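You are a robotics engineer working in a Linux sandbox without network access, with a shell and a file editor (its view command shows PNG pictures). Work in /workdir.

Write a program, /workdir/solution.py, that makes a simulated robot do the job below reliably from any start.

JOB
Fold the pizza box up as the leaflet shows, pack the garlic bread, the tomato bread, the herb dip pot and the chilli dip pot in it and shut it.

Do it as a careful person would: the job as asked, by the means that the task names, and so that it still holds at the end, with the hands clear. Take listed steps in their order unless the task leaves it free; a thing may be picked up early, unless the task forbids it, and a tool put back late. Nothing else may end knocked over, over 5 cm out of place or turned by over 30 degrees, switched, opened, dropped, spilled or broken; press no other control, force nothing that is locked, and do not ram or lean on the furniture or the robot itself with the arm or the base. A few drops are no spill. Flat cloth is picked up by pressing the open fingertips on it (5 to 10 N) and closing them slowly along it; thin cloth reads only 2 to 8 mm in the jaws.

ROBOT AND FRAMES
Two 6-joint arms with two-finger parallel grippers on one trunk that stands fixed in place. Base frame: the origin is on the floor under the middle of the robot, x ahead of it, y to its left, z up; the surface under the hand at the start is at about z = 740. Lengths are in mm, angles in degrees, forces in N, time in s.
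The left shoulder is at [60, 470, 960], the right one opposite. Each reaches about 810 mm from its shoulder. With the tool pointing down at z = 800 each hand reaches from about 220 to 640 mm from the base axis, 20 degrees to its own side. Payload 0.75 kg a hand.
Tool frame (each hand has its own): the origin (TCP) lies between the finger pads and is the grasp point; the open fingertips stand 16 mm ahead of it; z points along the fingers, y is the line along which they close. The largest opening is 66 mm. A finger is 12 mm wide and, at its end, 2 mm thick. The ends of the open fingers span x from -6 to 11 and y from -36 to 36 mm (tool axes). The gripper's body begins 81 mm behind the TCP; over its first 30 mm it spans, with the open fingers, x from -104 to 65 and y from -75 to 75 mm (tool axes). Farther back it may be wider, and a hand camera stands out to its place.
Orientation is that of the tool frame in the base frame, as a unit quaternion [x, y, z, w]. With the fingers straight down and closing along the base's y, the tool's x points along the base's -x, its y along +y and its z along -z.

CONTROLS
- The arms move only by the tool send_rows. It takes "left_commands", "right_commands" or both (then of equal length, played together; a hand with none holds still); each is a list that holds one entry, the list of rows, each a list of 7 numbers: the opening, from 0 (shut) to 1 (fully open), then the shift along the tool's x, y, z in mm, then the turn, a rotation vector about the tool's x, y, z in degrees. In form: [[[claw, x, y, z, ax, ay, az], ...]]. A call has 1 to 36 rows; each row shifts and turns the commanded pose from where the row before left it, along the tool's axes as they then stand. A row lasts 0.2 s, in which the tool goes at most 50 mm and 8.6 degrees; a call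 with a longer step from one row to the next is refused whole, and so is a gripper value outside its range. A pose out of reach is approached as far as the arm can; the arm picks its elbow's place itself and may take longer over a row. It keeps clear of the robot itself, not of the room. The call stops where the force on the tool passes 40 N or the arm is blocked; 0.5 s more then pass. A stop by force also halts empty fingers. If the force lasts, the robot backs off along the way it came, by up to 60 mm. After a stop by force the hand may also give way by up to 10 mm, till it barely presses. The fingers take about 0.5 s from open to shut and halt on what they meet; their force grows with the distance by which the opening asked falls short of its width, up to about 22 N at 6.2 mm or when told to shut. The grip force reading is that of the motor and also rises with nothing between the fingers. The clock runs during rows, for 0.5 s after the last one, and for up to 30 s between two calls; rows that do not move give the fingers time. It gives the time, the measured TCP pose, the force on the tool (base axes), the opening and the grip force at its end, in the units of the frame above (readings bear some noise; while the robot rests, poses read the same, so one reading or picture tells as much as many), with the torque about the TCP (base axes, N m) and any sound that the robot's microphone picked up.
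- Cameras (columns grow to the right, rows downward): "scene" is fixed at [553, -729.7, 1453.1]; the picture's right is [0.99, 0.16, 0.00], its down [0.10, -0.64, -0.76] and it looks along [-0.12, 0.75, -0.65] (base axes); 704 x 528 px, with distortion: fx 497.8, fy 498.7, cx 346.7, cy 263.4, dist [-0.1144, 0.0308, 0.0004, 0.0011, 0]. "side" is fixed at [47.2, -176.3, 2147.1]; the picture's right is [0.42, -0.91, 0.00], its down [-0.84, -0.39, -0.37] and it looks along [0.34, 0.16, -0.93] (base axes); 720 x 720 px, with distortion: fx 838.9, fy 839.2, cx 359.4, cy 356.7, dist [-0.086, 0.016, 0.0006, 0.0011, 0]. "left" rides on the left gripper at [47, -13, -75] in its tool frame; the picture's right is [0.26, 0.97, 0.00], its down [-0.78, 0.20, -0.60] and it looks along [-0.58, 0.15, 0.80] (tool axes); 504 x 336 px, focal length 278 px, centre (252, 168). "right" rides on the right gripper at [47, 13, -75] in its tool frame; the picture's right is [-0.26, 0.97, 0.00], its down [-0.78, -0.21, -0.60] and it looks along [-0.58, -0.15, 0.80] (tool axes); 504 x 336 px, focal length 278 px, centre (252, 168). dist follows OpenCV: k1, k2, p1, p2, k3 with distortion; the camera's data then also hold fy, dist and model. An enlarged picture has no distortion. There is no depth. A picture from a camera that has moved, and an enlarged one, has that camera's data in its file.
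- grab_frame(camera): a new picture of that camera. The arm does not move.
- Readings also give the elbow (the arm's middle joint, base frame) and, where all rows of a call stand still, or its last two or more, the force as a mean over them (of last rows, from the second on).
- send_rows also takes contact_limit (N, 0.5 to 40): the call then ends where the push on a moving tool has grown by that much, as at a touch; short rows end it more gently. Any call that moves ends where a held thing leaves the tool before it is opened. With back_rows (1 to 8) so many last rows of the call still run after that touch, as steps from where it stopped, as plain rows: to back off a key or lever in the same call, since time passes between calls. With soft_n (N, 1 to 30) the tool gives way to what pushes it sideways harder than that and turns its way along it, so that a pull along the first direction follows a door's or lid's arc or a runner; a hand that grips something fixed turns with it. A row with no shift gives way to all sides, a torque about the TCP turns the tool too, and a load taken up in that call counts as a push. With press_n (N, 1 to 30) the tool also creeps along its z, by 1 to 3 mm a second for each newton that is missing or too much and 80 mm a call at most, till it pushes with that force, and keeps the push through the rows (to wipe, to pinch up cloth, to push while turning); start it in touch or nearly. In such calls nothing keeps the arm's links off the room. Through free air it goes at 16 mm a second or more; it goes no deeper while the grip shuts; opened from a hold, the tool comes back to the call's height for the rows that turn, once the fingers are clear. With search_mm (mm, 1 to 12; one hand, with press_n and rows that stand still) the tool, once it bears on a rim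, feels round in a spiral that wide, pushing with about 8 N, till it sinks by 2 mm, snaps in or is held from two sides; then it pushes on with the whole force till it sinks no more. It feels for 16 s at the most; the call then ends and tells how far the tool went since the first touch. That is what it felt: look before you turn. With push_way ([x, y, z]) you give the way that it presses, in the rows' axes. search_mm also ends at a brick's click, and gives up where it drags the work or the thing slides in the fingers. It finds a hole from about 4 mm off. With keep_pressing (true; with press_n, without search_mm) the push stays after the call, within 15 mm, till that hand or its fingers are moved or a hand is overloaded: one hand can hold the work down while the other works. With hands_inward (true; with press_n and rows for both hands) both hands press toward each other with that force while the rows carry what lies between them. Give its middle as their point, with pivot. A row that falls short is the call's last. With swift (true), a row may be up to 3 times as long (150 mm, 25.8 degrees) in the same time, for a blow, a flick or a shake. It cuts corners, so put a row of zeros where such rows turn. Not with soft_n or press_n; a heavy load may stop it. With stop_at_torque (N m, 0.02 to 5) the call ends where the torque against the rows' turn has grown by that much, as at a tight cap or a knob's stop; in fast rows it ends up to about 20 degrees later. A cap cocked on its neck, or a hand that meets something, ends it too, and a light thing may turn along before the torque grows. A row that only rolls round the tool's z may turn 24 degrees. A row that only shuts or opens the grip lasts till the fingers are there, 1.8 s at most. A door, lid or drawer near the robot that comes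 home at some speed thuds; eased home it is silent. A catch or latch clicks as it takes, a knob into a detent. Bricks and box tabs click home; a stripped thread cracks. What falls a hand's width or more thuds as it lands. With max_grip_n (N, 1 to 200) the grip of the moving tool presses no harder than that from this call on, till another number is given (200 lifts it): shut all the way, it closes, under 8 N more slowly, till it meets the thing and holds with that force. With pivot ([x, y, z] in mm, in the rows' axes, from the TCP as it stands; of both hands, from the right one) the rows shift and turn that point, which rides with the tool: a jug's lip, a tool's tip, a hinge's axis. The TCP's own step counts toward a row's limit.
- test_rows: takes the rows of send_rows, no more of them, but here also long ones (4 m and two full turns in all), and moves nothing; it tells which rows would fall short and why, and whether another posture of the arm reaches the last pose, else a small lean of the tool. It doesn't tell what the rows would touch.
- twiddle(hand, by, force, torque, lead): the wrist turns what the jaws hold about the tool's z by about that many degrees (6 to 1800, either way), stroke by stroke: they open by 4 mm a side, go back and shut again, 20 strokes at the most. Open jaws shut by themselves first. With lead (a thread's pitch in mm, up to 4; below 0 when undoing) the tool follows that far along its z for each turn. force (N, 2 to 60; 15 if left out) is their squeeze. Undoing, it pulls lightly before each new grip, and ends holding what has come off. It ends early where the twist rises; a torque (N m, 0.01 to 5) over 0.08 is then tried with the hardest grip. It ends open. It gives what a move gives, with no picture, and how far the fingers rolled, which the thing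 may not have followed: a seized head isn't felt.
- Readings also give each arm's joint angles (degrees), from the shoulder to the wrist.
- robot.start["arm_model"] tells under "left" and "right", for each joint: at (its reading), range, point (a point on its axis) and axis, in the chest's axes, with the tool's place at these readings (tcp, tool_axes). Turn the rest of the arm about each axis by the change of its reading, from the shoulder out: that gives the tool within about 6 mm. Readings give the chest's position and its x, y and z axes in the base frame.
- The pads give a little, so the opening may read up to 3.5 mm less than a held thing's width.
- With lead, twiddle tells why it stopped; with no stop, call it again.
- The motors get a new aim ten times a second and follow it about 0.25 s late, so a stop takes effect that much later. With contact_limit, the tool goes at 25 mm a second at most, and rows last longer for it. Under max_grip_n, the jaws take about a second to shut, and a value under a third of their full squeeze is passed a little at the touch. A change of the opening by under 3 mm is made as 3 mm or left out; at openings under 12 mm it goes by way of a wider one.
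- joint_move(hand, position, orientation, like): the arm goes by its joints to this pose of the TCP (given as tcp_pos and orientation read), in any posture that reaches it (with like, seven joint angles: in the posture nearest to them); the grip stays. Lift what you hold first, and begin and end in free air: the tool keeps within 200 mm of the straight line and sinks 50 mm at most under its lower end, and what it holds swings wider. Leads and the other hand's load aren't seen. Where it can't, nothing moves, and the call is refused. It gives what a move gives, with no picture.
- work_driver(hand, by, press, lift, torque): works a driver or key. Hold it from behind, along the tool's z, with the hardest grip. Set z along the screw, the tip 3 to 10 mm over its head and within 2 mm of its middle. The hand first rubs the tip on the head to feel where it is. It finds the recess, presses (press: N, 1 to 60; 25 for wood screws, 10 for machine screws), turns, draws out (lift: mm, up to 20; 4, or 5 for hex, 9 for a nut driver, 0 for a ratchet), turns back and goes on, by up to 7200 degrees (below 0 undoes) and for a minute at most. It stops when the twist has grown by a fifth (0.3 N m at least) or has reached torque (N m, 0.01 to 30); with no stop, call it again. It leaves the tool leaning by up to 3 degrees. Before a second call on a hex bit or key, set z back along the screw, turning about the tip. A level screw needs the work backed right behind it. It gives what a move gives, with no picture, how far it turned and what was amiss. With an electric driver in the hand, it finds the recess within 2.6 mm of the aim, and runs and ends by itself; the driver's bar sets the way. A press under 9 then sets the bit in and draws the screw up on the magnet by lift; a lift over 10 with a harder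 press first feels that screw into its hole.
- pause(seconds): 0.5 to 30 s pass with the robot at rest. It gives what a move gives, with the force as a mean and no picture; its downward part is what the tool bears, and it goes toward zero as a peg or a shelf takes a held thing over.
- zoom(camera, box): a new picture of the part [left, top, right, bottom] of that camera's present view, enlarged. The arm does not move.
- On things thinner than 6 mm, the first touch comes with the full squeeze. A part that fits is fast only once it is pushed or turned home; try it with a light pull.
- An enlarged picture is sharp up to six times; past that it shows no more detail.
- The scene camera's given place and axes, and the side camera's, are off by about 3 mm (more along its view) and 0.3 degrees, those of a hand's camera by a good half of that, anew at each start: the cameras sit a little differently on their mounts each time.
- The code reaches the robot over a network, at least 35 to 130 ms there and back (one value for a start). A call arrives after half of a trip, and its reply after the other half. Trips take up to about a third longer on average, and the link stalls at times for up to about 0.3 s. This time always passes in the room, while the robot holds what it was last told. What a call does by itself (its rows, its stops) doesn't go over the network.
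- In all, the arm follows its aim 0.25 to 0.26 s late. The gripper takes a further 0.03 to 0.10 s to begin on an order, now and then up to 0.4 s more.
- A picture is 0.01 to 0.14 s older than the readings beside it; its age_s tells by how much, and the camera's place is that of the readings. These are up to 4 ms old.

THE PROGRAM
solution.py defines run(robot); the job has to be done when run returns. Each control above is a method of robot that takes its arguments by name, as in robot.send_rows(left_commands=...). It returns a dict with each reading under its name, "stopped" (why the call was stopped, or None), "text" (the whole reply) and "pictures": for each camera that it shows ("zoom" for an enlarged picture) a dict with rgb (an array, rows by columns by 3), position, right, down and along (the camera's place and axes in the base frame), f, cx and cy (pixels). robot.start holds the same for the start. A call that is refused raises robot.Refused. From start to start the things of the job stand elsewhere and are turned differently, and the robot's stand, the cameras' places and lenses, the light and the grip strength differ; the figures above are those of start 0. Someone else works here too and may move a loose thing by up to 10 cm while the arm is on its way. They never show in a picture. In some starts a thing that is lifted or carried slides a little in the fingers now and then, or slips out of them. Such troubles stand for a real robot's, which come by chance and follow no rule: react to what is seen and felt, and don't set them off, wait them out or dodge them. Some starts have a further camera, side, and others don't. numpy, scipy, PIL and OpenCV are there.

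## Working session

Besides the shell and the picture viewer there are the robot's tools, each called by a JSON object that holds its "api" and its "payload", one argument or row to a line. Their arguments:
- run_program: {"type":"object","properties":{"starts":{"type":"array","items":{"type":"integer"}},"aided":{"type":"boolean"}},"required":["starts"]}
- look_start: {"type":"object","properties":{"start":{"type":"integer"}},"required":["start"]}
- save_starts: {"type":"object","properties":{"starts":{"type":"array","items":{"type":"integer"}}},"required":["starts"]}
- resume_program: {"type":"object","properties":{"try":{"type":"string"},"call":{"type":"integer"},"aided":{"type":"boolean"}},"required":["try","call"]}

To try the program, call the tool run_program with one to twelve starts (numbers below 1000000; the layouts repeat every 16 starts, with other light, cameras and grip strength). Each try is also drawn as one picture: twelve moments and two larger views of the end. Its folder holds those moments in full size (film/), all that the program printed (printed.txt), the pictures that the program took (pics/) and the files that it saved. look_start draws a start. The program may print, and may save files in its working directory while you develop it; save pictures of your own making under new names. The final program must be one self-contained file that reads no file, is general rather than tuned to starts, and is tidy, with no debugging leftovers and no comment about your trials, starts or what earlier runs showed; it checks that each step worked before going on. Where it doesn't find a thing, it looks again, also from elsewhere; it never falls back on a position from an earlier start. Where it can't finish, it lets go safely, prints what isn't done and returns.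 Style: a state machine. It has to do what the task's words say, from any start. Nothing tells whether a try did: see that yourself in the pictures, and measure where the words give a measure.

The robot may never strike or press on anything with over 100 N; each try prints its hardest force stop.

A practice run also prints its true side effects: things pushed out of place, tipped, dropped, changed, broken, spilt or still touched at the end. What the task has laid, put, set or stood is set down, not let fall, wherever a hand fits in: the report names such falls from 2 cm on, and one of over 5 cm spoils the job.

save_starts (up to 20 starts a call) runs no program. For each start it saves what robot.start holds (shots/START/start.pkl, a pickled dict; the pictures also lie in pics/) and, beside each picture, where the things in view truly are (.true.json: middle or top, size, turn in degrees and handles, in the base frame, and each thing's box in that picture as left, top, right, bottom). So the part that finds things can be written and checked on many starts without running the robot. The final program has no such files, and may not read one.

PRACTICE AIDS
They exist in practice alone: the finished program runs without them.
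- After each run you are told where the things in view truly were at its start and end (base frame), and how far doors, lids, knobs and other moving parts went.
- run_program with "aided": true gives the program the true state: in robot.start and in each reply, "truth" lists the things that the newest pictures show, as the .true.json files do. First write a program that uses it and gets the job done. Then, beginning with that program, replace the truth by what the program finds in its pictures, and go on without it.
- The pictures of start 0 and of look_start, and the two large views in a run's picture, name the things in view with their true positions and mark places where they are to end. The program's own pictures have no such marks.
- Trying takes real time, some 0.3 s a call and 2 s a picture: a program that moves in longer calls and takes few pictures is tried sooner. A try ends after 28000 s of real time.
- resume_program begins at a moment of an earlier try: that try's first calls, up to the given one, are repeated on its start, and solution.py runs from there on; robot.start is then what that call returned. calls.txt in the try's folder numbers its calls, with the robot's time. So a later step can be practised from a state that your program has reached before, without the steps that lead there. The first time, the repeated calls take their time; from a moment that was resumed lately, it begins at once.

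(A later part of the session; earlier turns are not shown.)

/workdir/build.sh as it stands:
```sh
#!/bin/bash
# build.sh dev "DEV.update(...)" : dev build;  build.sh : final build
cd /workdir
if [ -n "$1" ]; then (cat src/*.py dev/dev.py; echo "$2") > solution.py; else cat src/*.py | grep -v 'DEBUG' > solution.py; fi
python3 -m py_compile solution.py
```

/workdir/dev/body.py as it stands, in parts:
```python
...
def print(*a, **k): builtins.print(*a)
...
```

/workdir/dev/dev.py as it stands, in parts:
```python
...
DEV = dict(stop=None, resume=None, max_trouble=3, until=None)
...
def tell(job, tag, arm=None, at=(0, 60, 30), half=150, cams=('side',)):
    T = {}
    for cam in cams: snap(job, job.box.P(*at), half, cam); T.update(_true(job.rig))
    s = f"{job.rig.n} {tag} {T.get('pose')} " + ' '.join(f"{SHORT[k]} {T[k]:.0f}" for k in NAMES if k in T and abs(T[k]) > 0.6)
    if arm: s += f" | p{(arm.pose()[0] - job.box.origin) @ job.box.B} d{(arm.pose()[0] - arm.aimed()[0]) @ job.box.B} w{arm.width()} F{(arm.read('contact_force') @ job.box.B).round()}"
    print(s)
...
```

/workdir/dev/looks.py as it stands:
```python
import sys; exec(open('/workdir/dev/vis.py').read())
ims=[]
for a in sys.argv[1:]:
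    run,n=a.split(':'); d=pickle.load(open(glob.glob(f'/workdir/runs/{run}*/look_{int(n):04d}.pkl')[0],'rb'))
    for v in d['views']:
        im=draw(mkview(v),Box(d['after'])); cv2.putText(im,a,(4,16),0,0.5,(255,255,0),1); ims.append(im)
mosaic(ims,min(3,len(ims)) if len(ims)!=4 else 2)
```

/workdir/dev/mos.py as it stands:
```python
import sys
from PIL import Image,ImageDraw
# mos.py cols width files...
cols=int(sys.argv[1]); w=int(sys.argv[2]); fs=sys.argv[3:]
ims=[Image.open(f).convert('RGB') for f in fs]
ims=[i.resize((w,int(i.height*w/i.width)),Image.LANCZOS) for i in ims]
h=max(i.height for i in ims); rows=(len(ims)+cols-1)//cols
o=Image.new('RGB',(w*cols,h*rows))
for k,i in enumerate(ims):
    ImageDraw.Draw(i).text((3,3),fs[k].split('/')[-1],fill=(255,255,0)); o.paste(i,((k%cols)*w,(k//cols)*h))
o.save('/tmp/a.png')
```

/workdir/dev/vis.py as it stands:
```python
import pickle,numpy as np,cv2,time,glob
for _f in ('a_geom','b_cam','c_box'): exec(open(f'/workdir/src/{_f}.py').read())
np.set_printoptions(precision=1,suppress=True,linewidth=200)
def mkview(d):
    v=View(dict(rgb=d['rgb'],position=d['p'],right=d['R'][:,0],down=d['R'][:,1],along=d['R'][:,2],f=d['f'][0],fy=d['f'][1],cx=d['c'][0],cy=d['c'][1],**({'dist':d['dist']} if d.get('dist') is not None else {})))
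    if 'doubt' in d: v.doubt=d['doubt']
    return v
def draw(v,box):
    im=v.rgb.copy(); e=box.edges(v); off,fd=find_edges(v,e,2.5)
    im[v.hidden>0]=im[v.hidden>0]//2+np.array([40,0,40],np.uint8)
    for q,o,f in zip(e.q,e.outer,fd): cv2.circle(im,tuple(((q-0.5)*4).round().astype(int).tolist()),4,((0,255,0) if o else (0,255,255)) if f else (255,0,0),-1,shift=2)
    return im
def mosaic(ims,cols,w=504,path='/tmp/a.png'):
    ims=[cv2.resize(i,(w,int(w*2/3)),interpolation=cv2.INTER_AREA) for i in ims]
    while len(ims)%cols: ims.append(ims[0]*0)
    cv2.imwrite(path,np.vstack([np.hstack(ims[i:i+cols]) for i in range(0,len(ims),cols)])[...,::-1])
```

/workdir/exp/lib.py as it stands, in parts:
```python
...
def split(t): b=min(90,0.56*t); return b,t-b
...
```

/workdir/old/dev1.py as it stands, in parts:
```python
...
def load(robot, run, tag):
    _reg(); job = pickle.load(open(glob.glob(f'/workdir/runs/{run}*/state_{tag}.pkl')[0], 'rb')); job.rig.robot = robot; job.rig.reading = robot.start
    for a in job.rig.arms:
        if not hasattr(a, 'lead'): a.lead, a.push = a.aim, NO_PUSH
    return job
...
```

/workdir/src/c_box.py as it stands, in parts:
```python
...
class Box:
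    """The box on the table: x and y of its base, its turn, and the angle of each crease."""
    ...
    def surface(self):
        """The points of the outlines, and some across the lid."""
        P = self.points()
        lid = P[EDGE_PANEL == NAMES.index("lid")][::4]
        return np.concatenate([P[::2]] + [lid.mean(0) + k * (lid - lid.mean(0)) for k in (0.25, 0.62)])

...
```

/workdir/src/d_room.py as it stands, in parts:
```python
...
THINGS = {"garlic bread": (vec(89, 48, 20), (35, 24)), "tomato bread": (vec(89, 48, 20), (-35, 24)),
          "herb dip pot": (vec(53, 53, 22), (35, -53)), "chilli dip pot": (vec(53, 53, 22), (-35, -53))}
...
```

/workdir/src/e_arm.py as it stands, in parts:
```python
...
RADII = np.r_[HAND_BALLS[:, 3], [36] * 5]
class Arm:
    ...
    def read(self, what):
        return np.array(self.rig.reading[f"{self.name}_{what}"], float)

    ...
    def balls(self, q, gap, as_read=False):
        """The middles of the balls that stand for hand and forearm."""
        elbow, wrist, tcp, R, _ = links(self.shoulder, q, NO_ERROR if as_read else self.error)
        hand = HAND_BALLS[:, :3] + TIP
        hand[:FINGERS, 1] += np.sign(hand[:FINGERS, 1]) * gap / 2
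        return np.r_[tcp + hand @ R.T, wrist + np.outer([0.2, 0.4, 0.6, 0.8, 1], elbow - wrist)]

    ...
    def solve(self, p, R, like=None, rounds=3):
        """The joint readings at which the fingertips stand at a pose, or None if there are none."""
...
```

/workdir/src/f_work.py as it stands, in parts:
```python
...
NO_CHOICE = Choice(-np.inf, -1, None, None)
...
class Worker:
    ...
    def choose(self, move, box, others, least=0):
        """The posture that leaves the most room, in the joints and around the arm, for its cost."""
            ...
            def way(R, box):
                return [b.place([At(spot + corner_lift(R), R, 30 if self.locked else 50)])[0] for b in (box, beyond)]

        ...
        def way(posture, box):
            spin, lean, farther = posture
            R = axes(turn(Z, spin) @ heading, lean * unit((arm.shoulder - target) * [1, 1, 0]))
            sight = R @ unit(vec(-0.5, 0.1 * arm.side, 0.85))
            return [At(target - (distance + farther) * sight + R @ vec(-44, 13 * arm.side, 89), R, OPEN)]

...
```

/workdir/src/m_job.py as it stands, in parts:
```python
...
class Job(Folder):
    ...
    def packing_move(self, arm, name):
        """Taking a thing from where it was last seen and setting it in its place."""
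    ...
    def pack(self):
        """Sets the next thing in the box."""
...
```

```bash
cd /workdir && python3 dev/mos.py 3 520 runs/115_start183/pics/{732_left,751_zoom,752_zoom,742_left,760_zoom,761_zoom}.png; grep -h "fBE\|nBE" runs/110_*/log.txt | grep -o "[nf]BE [0-9]*/[0-9]*" | sort | uniq -c | sort -rn | head; sed -n '/== fold_ears/,/== raise_front/p' runs/114_start183/log.txt | grep "look" | cut -c1-120 | tail -12
```

```text
     14 nBE 105/87
      8 nBE 106/87
      7 nBE 104/87
      5 nBE 2/
      5 nBE 107/88
      3 nBE 108/88
      3 nBE 107/87
      3 nBE 103/86
      3 fBE 91/78
      2 nBE 3/
  look 237 l 0.80/63 [398.9 136.4   0.8] err  
  look 247 l 0.98/198 [398.6 138.3   0.8] err  fW 79 fFE 88
  look 249 l 1.00/71 [398.8 139.3   0.7] err  
  look 260 l 0.96/173 [398.3 138.2   0.9] err  nW 83 nBE 93
  look 264 l 0.97/70 [398.2 138.7   0.9] err  
  look 270 l 0.99/204 [380.5 141.1   1.3] err  
  look 275 l 1.00/51 [380.3 141.5   1.1] err  
  look 285 l 0.97/158 [379.8 141.3   1.4] err  fW 72 fBE 87
  look 289 l 0.95/37 [380.  141.2   1.3] err  
  look 298 l 0.98/194 [382.8 139.9   1.4] err  nW 90
  look 300 l 0.95/58 [382.  141.1   1.3] err  
  look 312 l 0.98/194 [376.7 141.1   2. ] err  fW 87
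```

View /tmp/a.png

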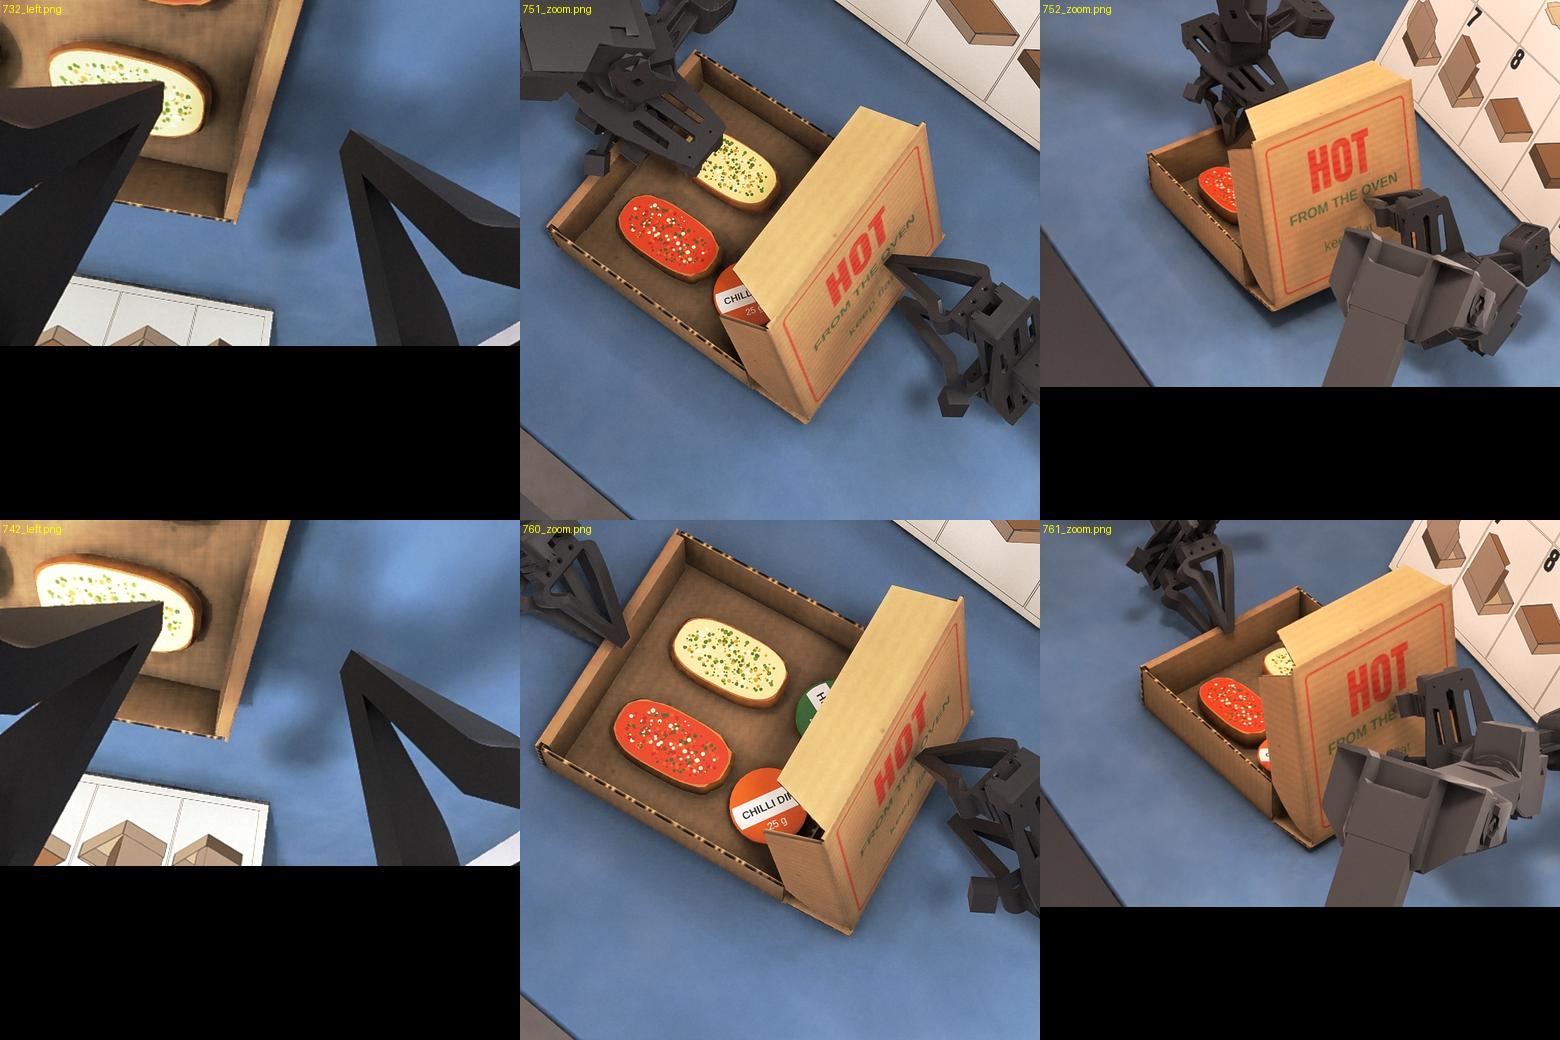

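```bash
cd /workdir && sed -n '/    def surface/,/^$/p' src/c_box.py && cat > /tmp/pk.py <<'EOF'
exec(open('/workdir/dev/body.py').read().split('def show')[0])
for run in sorted(glob.glob('/workdir/runs/114_*')) :
    L = open(run + '/log.txt').read().split('\n'); s = os.path.basename(run)[4:]
    states = [int(l.split('@')[1].split()[0]) for l in L if l.startswith('== pack')]
    for a, b in zip(states, states[1:]):
        job, st, _ = pickle.load(open(f'{run}/state_{a}.pkl', 'rb')); nxt = pickle.load(open(f'{run}/state_{b}.pkl', 'rb'))[0]
        name = next(n for n in THINGS if n not in job.packed)
        if name not in nxt.packed: continue
        looks = sorted(n for n in (int(f[-8:-4]) for f in glob.glob(run + '/look_*.pkl')) if a < n <= b)
        d = pickle.load(open(f'{run}/look_{looks[-1]:04d}.pkl', 'rb')); job.box = Box(d['before'])
        arm = job.left if 'bread' in name else job.right
        move = job.packing_move(arm, name); c = job.choose(move, job.box, None)
        if c is NO_CHOICE: print(s, name, 'none'); continue
        put = move.way(c.posture, job.box)[0]; balls = arm.balls(arm.solve(put.p, put.R), 60)
        dist = cdist(balls[:8], job.box.surface()).min(1) - RADII[:8]
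        moved = (d['after'] - d['before'])
        if dist.min() < 4 or np.abs(moved[:2]).max() > 4: print(s, name[:4], c.posture, dist.round(), 'moved', moved[:3], 'BW', moved[13].round())
EOF
python3 /tmp/pk.py
```

```text
    def surface(self):
        """The points of the outlines, and some across the lid."""
        P = self.points()
        lid = P[EDGE_PANEL == NAMES.index("lid")][::4]
        return np.concatenate([P[::2]] + [lid.mean(0) + k * (lid - lid.mean(0)) for k in (0.25, 0.62)])

start177 chil (30, 0, -34, 1) [23. 22.  5.  1. 43. 36. 30. 27.] moved [-0.9 -0.3 -0.1] BW -0.0
start179 toma (0, 0, -18, 1) [23. 20.  4.  8. 50. 55. 63. 67.] moved [ 0.2  0.3 -0.2] BW -0.0
start181 chil (30, 0, -34, 1) [23. 21.  4.  1. 43. 36. 28. 26.] moved [0.7 0.6 0.1] BW -3.0
start183 herb (330, 0, 18, -1) [23. 22.  5.  9. 41. 40. 34. 34.] moved [-0.6 14.4  3.3] BW -8.0
start183 chil (0, 0, -10, 1) [22. 20.  3.  9. 41. 41. 40. 42.] moved [-1.8 -0.6  0.1] BW -4.0Traceback (most recent call last):
  File "/tmp/pk.py", line 7, in <module>
    name = next(n for n in THINGS if n not in job.packed)
StopIteration
```

```bash
cd /workdir && cat > /tmp/exp.py <<'EOF'
def exp(job):
    play = job.rig.play
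    def played(paths, **o):
        try: play(paths, **o)
        finally:
            if job.carrying or ('herb dip pot' in job.room.things and job.room.things['herb dip pot'].y > -100) or job.rig.n in (612, 613, 614, 615, 616):
                tell(job, traceback.extract_stack()[-3].name, job.right, (30, -80, 50), 150, ('side',))
    job.rig.play = played
    tell(job, 'start', job.right, (30, -80, 50), 150, ('side',))
    try: job.pack()
    except Trouble as e: print('trouble', e)
DEV.update(resume=('114_start183', 600), exp=exp)
EOF
./build.sh dev "$(cat /tmp/exp.py)"
```

```text
(no output)
```

{"api": "resume_program", "payload": {
  "try": "114_start183",
  "call": 600,
  "aided": true
}}

```text
start 183: the program crashed; ended at 1356 s after 4 calls; force stops 0; side effects: none; picture: runs/116_start183/film.png
truly, at the start (base frame, mm): pizza box middle [488.0, 145.0, 741.0], turned 171.0 degrees; garlic bread middle [342.0, 406.0, 750.0], turned -54.0 degrees; pizza box inside top [488.0, 144.0, 743.0], turned 171.0 degrees; tomato bread middle [632.0, 476.0, 750.0], turned -93.0 degrees; herb dip pot middle [453.0, -300.0, 751.0], turned -60.0 degrees; chilli dip pot middle [591.0, -276.0, 751.0], turned -118.0 degrees; pizza box right side middle [374.0, 164.0, 741.0], turned to 0.0 degrees (shut 90.0, open 0.0); pizza box right front ear middle [394.0, 285.0, 741.0], turned to -0.0 degrees (shut 90.0, open 0.0); pizza box right lid wing middle [345.0, -74.0, 741.0], turned to 0.0 degrees (shut 90.0, open 0.0); pizza box right back ear middle [355.0, 45.0, 741.0], turned to 0.0 degrees (shut 90.0, open 0.0); pizza box front wall middle [508.0, 265.0, 741.0], turned to -0.0 degrees (shut 90.0, open 0.0); pizza box wall top middle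 [512.0, 292.0, 741.0], turned to -0.0 degrees (shut 90.0, open 0.0); pizza box lid middle [450.0, -88.0, 741.0], turned to 0.0 degrees (shut 90.0, open 0.0); pizza box inner wall middle [517.0, 318.0, 741.0], turned to 0.0 degrees (shut 90.0, open 0.0); pizza box lid flap middle [433.0, -197.0, 741.0], turned to 0.0 degrees (shut 90.0, open 0.0); pizza box back wall middle [469.0, 26.0, 741.0], turned to -0.0 degrees (shut 90.0, open 0.0)
truly, at the end (base frame, mm): pizza box middle [427.0, 120.0, 741.0], turned 177.0 degrees; garlic bread middle [464.0, 141.0, 753.0], turned 178.0 degrees; pizza box inside top [427.0, 118.0, 743.0], turned 177.0 degrees; tomato bread middle [391.0, 145.0, 753.0], turned -1.0 degrees; herb dip pot middle [453.0, -300.0, 751.0], turned -60.0 degrees; chilli dip pot middle [591.0, -276.0, 751.0], turned -118.0 degrees; pump barrel middle [355.0, -382.0, 794.0], turned -90.0 degrees; pump plunger middle [355.0, -438.0, 811.0], turned -90.0 degrees; pizza box lid flap middle [412.0, -198.0, 826.0], turned to 74.3 degrees (shut 90.0, open 0.0); pump barrel middle [355.0, -492.0, 794.0], turned -90.0 degrees; pizza box right lid wing middle [327.0, -104.0, 800.0], turned to 81.9 degrees (shut 90.0, open 0.0); pump plunger middle [355.0, -548.0, 811.0], turned -90.0 degrees; pump lid middle [511.0, -416.0, 768.0], turned -86.0 degrees; pizza box lid middle [416.0, -111.0, 781.0], turned to -1.5 degrees (shut 90.0, open 0.0); pizza box left lid wing middle [499.0, -113.0, 800.0], turned to 102.7 degrees (shut 90.0, open 0.0); sauce jar middle [520.0, -545.0, 780.0], turned -93.0 degrees
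truly, parts that move: pizza box right side turns from 90 (shut) to 0 (open) degrees: 0 at the start, 0 to 151.6 on the way, 89.5 at the end; pizza box right front ear turns from 90 (shut) to 0 (open) degrees: -0 at the start, -47.9 to 152.2 on the way, 89.6 at the end; pizza box right lid wing turns from 90 (shut) to 0 (open) degrees: 0 at the start, 0 to 166.2 on the way, 81.9 at the end; pizza box right back ear turns from 90 (shut) to 0 (open) degrees: 0 at the start, -47.9 to 155.5 on the way, 91.2 at the end; pizza box front wall turns from 90 (shut) to 0 (open) degrees: -0 at the start, -0.2 to 90.5 on the way, 89.4 at the end; pizza box wall top turns from 90 (shut) to 0 (open) degrees: -0 at the start, -0.1 to 97.4 on the way, 88.4 at the end; pizza box lid turns from 90 (shut) to 0 (open) degrees: 0 at the start, -15 to 10.3 on the way, -1.5 at the end; pizza box inner wall turns from 90 (shut) to 0 (open) degrees: 0 at the start, -3.1 to 106.4 on the way, 90.7 at the end
Traceback (most recent call last):
  File "solution.py", line 2272, in run
    try: _run(robot)
         ~~~~^^^^^^^
  File "solution.py", line 2129, in run
    state = DEBUG_START(job)
  File "solution.py", line 2244, in DEBUG_START
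    if 'exp' in DEV: DEV['exp'](job); raise _Halt
                     ~~~~~~~~~~^^^^^
  File "solution.py", line 2284, in exp
    try: job.pack()
         ~~~~~~~~^^
  File "solution.py", line 2033, in pack
    if self.find_thing(arm, name, 130) == np.inf:
       ~~~~~~~~~~~~~~~^^^^^^^^^^^^^^^^
  File "solution.py", line 2003, in find_thing
    DEBUG_THING(self, seen)
    ~~~~~~~~~~~^^^^^^^^^^^^
  File "solution.py", line 2225, in DEBUG_THING
    pickle.dump(dict(views=[_plain(a.last) for a in job.rig.arms], box=job.box.state, seen=tuple(t), true=T), open(f'thing_{job.rig.n:04d}.pkl', 'wb'))
                                   ^^^^^^
AttributeError: 'Arm' object has no attribute 'last'
```

```bash
cd /workdir && sed -i 's/views=\[_plain(a.last) for a in job.rig.arms\], box=job.box.state, seen/views=[_plain(a.last) for a in job.rig.arms if getattr(a, "last", None)], box=job.box.state, seen/' dev/dev.py && ./build.sh dev "$(cat /tmp/exp.py)"
```

```text
(no output)
```

{"api": "resume_program", "payload": {
  "try": "114_start183",
  "call": 600,
  "aided": true
}}

```text
start 183: the program ran to its end; ended at 1418 s after 50 calls; force stops 0; side effects: none; picture: runs/117_start183/film.png
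truly, at the start (base frame, mm): pizza box middle [488.0, 145.0, 741.0], turned 171.0 degrees; garlic bread middle [342.0, 406.0, 750.0], turned -54.0 degrees; pizza box inside top [488.0, 144.0, 743.0], turned 171.0 degrees; tomato bread middle [632.0, 476.0, 750.0], turned -93.0 degrees; herb dip pot middle [453.0, -300.0, 751.0], turned -60.0 degrees; chilli dip pot middle [591.0, -276.0, 751.0], turned -118.0 degrees; pizza box right side middle [374.0, 164.0, 741.0], turned to 0.0 degrees (shut 90.0, open 0.0); pizza box right front ear middle [394.0, 285.0, 741.0], turned to -0.0 degrees (shut 90.0, open 0.0); pizza box right lid wing middle [345.0, -74.0, 741.0], turned to 0.0 degrees (shut 90.0, open 0.0); pizza box right back ear middle [355.0, 45.0, 741.0], turned to 0.0 degrees (shut 90.0, open 0.0); pizza box front wall middle [508.0, 265.0, 741.0], turned to -0.0 degrees (shut 90.0, open 0.0); pizza box wall top middle [512.0, 292.0, 741.0], turned to -0.0 degrees (shut 90.0, open 0.0); pizza box lid middle [450.0, -88.0, 741.0], turned to 0.0 degrees (shut 90.0, open 0.0); pizza box inner wall middle [517.0, 318.0, 741.0], turned to 0.0 degrees (shut 90.0, open 0.0); pizza box lid flap middle [433.0, -197.0, 741.0], turned to 0.0 degrees (shut 90.0, open 0.0); pizza box back wall middle [469.0, 26.0, 741.0], turned to -0.0 degrees (shut 90.0, open 0.0)
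truly, at the end (base frame, mm): pizza box middle [387.0, 79.0, 741.0], turned -177.0 degrees; garlic bread middle [421.0, 104.0, 753.0], turned -176.0 degrees; pizza box inside top [387.0, 77.0, 743.0], turned -177.0 degrees; tomato bread middle [348.0, 102.0, 753.0], turned 4.0 degrees; herb dip pot middle [417.0, 8.0, 754.0], turned -120.0 degrees; chilli dip pot middle [591.0, -276.0, 751.0], turned -118.0 degrees; pizza box left back ear middle [459.0, -20.0, 766.0], turned to 70.0 degrees (shut 90.0, open 0.0); pizza box back wall middle [393.0, -41.0, 744.0], turned to 5.1 degrees (shut 90.0, open 0.0); pizza box right back ear middle [327.0, -17.0, 766.0], turned to 91.1 degrees (shut 90.0, open 0.0); pizza box lid middle [398.0, -157.0, 749.0], turned to -3.1 degrees (shut 90.0, open 0.0); pizza box left lid wing middle [481.0, -155.0, 767.0], turned to 102.6 degrees (shut 90.0, open 0.0); pizza box right lid wing middle [309.0, -163.0, 768.0], turned to 81.9 degrees (shut 90.0, open 0.0); pizza box lid flap middle [403.0, -252.0, 771.0], turned to 74.3 degrees (shut 90.0, open 0.0); pizza box left side middle [479.0, 83.0, 766.0], turned to 89.1 degrees (shut 90.0, open 0.0); pizza box right side middle [296.0, 75.0, 766.0], turned to 89.5 degrees (shut 90.0, open 0.0); pizza box wall top middle [383.0, 173.0, 790.0], turned to 87.2 degrees (shut 90.0, open 0.0)
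truly, parts that move: pizza box right side turns from 90 (shut) to 0 (open) degrees: 0 at the start, 0 to 89.5 on the way, 89.5 at the end; pizza box right front ear turns from 90 (shut) to 0 (open) degrees: -0 at the start, -0 to -0 on the way, -0 at the end; pizza box right lid wing turns from 90 (shut) to 0 (open) degrees: 0 at the start, 0 to 81.9 on the way, 81.9 at the end; pizza box right back ear turns from 90 (shut) to 0 (open) degrees: 0 at the start, 0 to 91.2 on the way, 91.1 at the end; pizza box front wall turns from 90 (shut) to 0 (open) degrees: -0 at the start, -0 to 89.6 on the way, 89.4 at the end; pizza box wall top turns from 90 (shut) to 0 (open) degrees: -0 at the start, -0 to 88.7 on the way, 87.2 at the end; pizza box lid turns from 90 (shut) to 0 (open) degrees: 0 at the start, -3.5 to 0 on the way, -3.1 at the end; pizza box inner wall turns from 90 (shut) to 0 (open) degrees: 0 at the start, 0 to 92 on the way, 91.9 at the end
HALT
```

```bash
cd /workdir && cat runs/117_start183/log.txt | sed 's/nFE[^|]*nBE/nBE/; s/FW [^|]*BW/BW/' | cut -c1-230; ls runs/117_start183/pics | grep zoom.png | tr '\n' ' '
```

```text
resume 114_start183 600
601 start [427. 120.  -3.] nW 90 fW 89 fFE 90 nBE 91 FW 89 WT 88 IW 91 | p[ -92.1 -569.1  257.6] d[-5.7 -1.2 -2.4] w65.7 F[ 0. -0.  0.]
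  thing 604 herb 452,-296,0 s0.92 ([453.0, -300.0, 751.0], -60.0, 0)
slide [424.  123.   -2.8] to [387.  65.   0.]
  look 607 l 0.95/57 [423.5 123.5  -2.6] err [-3.5  3.5  0.4] 
   pinch the front wall 8.5
613 slide_box [389.  59.   0.] nW 90 fW 89 fFE 90 nBE 91 fBE 87 BW 17 | p[ -82.6 -506.1  256. ] d[-5.6 -1.1 -4. ] w65.7 F[2. 0. 1.]
615 leave [388.  62.   0.] nW 90 fW 89 fFE 90 nBE 91 fBE 87 FW 89 WT 87 IW 92 | p[ -82.7 -506.1  256. ] d[-5.7 -1.1 -4. ] w65.7 F[ 1.  1. -0.]
617 face [388.  62.   0.] nW 90 fW 89 fFE 90 FW 89 WT 87 IW 92 | p[ -82.9 -506.3  256. ] d[-5.9 -1.3 -4. ] w65.7 F[ 2.  0. -1.]
  look 618 l 0.97/173 [384.8  65.3   0.2] err [-3.2  3.3  0.2] 
  thing 621 herb 450,-296,0 s0.88 ([453.0, -300.0, 751.0], -60.0, 0)
  thing 626 herb 450,-296,0 s0.86 ([453.0, -300.0, 751.0], -60.0, 0)
   w 48.4
630 pack [384.  81.   2.] lid -3 nWg 82 fWg 103 flap 74 | p[  59.6 -360.    34.7] d[-2.7  0.3 -2. ] w48.2 F[ 1.  0. -3.]
632 pack [384.  81.   2.] nW 90 fW 89 nBE 91 fBE 87 BW 5 lid -3 fWg 103 | p[ 27.9 -49.5  77.4] d[-7.1  1.  -2.8] w48.2 F[-0.  0.  2.]
634 pack [384.  81.   2.] nW 90 fW 89 nBE 91 fBE 83 BW 5 lid -3 fWg 103 | p[ 28.  -50.   22.3] d[-7.   0.6 -2.9] w48.2 F[1. 0. 2.]
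636 settle [384.  80.   2.] nW 90 fW 89 nBE 91 fBE 67 BW 5 lid -3 fWg 103 | p[ 33.3 -54.1  20.9] d[-1.7 -3.6 -4.3] w48.2 F[-6. -6.  3.]
638 settle [384.  80.   2.] nW 90 fW 89 nBE 91 fBE 67 BW 5 lid -3 fWg 103 | p[ 34.  -54.1  20.7] d[-1.  -3.5 -4.5] w48.2 F[-2. -2.  2.]
640 settle [384.  80.   2.] nW 90 fW 89 nBE 91 fBE 70 BW 5 lid -3 fWg 103 | p[ 33.  -53.3  22.3] d[-2.  -2.8 -2.9] w48.2 F[ 1.  0. -4.]
642 pack [384.  80.   2.] nW 90 fW 89 nBE 91 fBE 54 BW 5 lid -3 fWg 103 | p[ 31.5 -49.1  10.6] d[-3.5  1.4  0.4] w48.2 F[0. 0. 4.]
   w 48.2
644 pack [387.  79.   3.] nW 90 fW 89 nBE 91 fBE 55 BW 5 lid -3 fWg 103 | p[ 31.1 -48.7  10.4] d[-3.9  1.8  0.2] w58.1 F[1. 1. 0.]
646 pack [387.  79.   3.] nW 90 fW 89 nBE 91 fBE 70 BW 5 lid -3 fWg 103 | p[ 29.5 -49.7  76.9] d[-5.5  0.8 -3.3] w58.1 F[ 0. -0. -3.]
648 face [387.  79.   3.] nW 90 fW 89 nBE 91 fBE 70 WT 87 BW 5 lid -3 nWg 82 fWg 103 flap 74 | p[  14.9 -140.9  150. ] d[-6.9 -0.7 -4. ] w66.1 F[ 4.  5. -2.]
  look 649 r 0.95/176 [384.3  81.5   2.6] err [-2.7  2.5 -0.4] fBE 85/70 BW 12/5 fWg 112/103
  thing 650 herb 414,13,0 s0.88 ([417.0, 8.0, 754.0], -120.0, 0)
HALT
661_zoom.png 673_zoom.png 675_zoom.png 677_zoom.png 690_zoom.png 692_zoom.png 694_zoom.png 696_zoom.png 698_zoom.png 700_zoom.png 702_zoom.png 704_zoom.png 706_zoom.png 708_zoom.png 
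```

```bash
cd /workdir && cat > /tmp/pk.py <<'EOF'
exec(open('/workdir/dev/body.py').read().split('def show')[0])
job, st, _ = pickle.load(open('/workdir/runs/114_start183/state_600.pkl', 'rb'))
job.box = Box(pickle.load(open('/workdir/runs/114_start183/look_0614.pkl', 'rb'))['after'])
name = 'herb dip pot'; arm = job.right
move = job.packing_move(arm, name); c = job.choose(move, job.box, None); print(c.posture, c.room, c.score)
for st in move.way(c.posture, job.box):
    balls = arm.balls(arm.solve(st.p, st.R), st.gap)
    print((cdist(balls[:16], job.box.surface()).min(1) - RADII[:16]).round())
pick = move.way(c.posture, job.box)[2]
for up in (10, 20, 27, 40, 60):
    balls = arm.balls(arm.solve(pick.p + up * Z, pick.R), 66)
    print(up, (cdist(balls[:16], job.box.surface()).min(1) - RADII[:16]).round())
EOF
python3 /tmp/pk.py; python3 dev/mos.py 3 520 runs/117_start183/pics/{68*_right,690_zoom}.png
```

```text
(330, 0, 18, -1) 14.750824835594594 5.750824835594594
[ 23.  22.   5.   9.  41.  40.  34.  34.  49.  44.  36.  64.  47.  21.  73. 112.]
[ 38.  46.  58.  75.  70.  73.  80.  91. 115. 110. 106. 124. 104.  73. 139. 174.]
[ 75.  57.  33.  12. 107.  97.  85.  76.  90.  42.  16.  22.  88. 122.  53.  86.]
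[  5.   8.   1.  11.  64.  66.  70.  72.  97.  58.  43.  51.  98. 124.  88. 135.]
10 [ 66.  48.  25.   9. 100.  91.  81.  75.  92.  44.  21.  21.  91. 124.  57.  92.]
20 [ 56.  39.  18.   9.  94.  86.  78.  75.  94.  46.  25.  22.  94. 126.  61.  99.]
27 [ 50.  33.  14.  10.  90.  83.  77.  75.  94.  48.  27.  24.  96. 128.  64. 104.]
40 [ 38.  23.  10.  14.  84.  79.  76.  77.  96.  51.  31.  30.  99. 132.  72. 114.]
60 [ 22.  13.  14.  21.  78.  76.  78.  80. 100.  59.  42.  42. 106. 139.  85. 130.]
```

View /tmp/a.png

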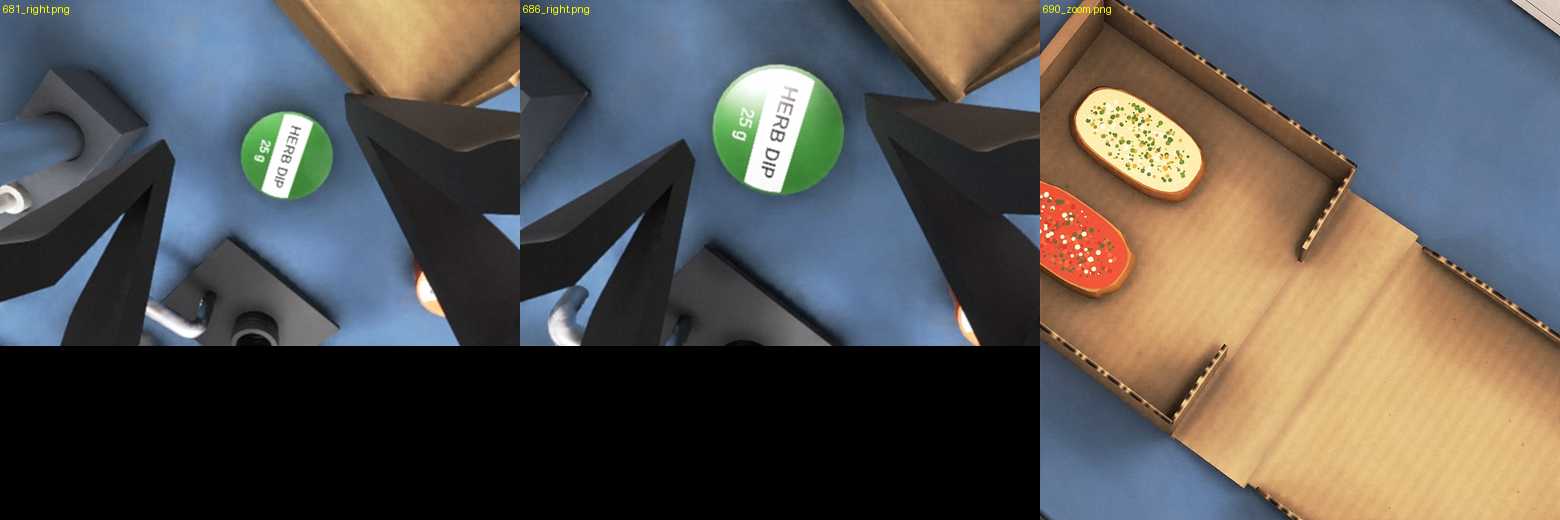

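```bash
cd /workdir && for s in 177 181 182 184; do echo "-- $s"; grep -B4 -A3 "does not look" runs/114_start$s/log.txt | cut -c1-130 | grep -v "^While\|^--"; done; python3 - <<'EOF'
import pickle, glob, numpy as np
for run in sorted(glob.glob('/workdir/runs/11[04]_*')):
    for f in sorted(glob.glob(run + '/look_*.pkl')):
        d = pickle.load(open(f, 'rb')); m = d['after'][:2] - d['before'][:2]
        if np.linalg.norm(m) > 18: print(run[-12:], f[-8:-4], m.round(), len(d['views']), d['leeway'])
EOF
```

```text
-- 177
  look 366 l 0.82/107 [404.5  95.   -0.4] err  FW 57 WT 6 IW 0
== raise_front @366 t=780 real=470
== lock_front @366 t=780 real=470
  look 368 l 0.47/22 [403.9  95.7   0.2] err  
   at look < hover < prepare < roll_front < lock_front
  look 382 * 0.96/543 [403.4  94.7  -0.5] err  
== lock_front @382 t=814 real=483
-- 181
  look 356 l 0.89/83 [404.4  62.8   0.9] err  FW 49 WT 12 IW 0
== raise_front @356 t=826 real=473
== lock_front @356 t=826 real=473
  look 358 l 0.34/12 [403.   56.2  -0.1] err  
   at look < hover < prepare < roll_front < lock_front
  look 372 * 0.97/454 [404.9  63.6   0.8] err  
== lock_front @372 t=861 real=487
-- 182
  look 372 l 0.99/72 [425.5  49.    1.2] err  FW 54 WT 9 IW 0
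== raise_front @372 t=848 real=488
== lock_front @372 t=848 real=488
  look 374 l 0.31/17 [425.2  46.3   0.6] err  
   at look < hover < prepare < roll_front < lock_front
  look 388 * 0.94/509 [426.6  50.2   0.9] err  
== lock_front @388 t=883 real=501
-- 184
  look 409 l 0.99/98 [411.2  50.4   1. ] err  FW 55 WT 6 IW 1
== raise_front @409 t=906 real=510
== lock_front @409 t=906 real=510
  look 411 l 0.36/18 [410.7  48.3   0.7] err  
   at look < hover < prepare < roll_front < lock_front
  look 425 * 0.97/441 [407.9  50.5   0.9] err  
== lock_front @425 t=940 real=524
slide [410.1  95.5  -0.9] to [439. 125.   0.]
  look 582 l 0.96/48 [410.1  91.4  -1.1] err  BW 15 lid -2
   pinch the front wall 8.6
  look 590 l 0.58/80 [441.7 124.4   0.2] err  
   at look < inspect < slide_box < arrange < prepare < bend < fold_wings
  look 600 * 0.77/440 [442.7 126.2   0.2] err  
== fold_wings @600 t=1311 real=780
110_start161 0194 [-31.  -1.] 1 25
110_start163 0211 [-19.  -2.] 1 25
110_start165 0234 [-21.  -3.] 1 25
110_start169 0093 [19. -4.] 1 25
110_start169 0155 [-38.   1.] 1 25
110_start170 0297 [15. 15.] 3 25
110_start173 0074 [18.  7.] 1 25
110_start173 0239 [-20.  -1.] 1 25
114_start177 0198 [-19.   1.] 1 25
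114_start180 0180 [-31.   1.] 1 25
114_start181 0175 [-19.  -2.] 1 25
114_start182 0074 [27.  7.] 1 25
114_start182 0201 [-34.  -1.] 1 25
114_start183 0074 [18.  2.] 1 25
114_start183 0707 [27. 28.] 3 25
114_start183 0767 [13. 14.] 1 10
114_start183 0781 [20. 55.] 3 25
114_start184 0214 [-33.  -0.] 1 25
114_start185 0206 [-19.   0.] 1 25
114_start190 0074 [19.  3.] 1 25
```

```bash
cd /workdir && python3 dev/looks.py 114_start177:368 114_start181:358 114_start182:374 114_start184:590 114_start184:600 && sed -n '/== lift_lid_off/,/== pack/p' runs/114_start184/log.txt | cut -c1-120 | head -8;  sed -n '/== raise_lid/,/look 600/p' runs/114_start184/log.txt | grep "look\|slide" | cut -c1-120 | tail -12
```

```text
== lift_lid_off @673 t=1508 real=905
  look 677 r 0.98/302 [438.7 124.2  -0.6] err  BW 2 lid 0
  look 682 r 0.93/151 [438.5 123.9  -0.6] err  
   prop (-10, 0.4)
   pinch the wing 2.3
== lift_lid_off @689 t=1552 real=931
  look 693 r 0.91/232 [438.8 126.2  -0.2] err  BW 21 lid 1
== pack @693 t=1560 real=935
  look 546 r 0.98/190 [423.8 110.7  -0.3] err  fWg 8
slide [423.8 110.7  -0.3] to [414.  95.   0.]
  look 550 l 0.93/51 [424.  106.1  -0.5] err  BW 15 lid -2
  look 558 l 0.79/102 [410.3  93.2  -0.2] err  
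  look 562 r 0.98/118 [411.5  93.8  -0.8] err  tip 2
  look 578 r 0.98/162 [410.1  95.5  -0.9] err  fWg 29
slide [410.1  95.5  -0.9] to [439. 125.   0.]
  look 582 l 0.96/48 [410.1  91.4  -1.1] err  BW 15 lid -2
  look 590 l 0.58/80 [441.7 124.4   0.2] err  
While folding wings and flap: the box does not look as expected
   at look < inspect < slide_box < arrange < prepare < bend < fold_wings
  look 600 * 0.77/440 [442.7 126.2   0.2] err  
```

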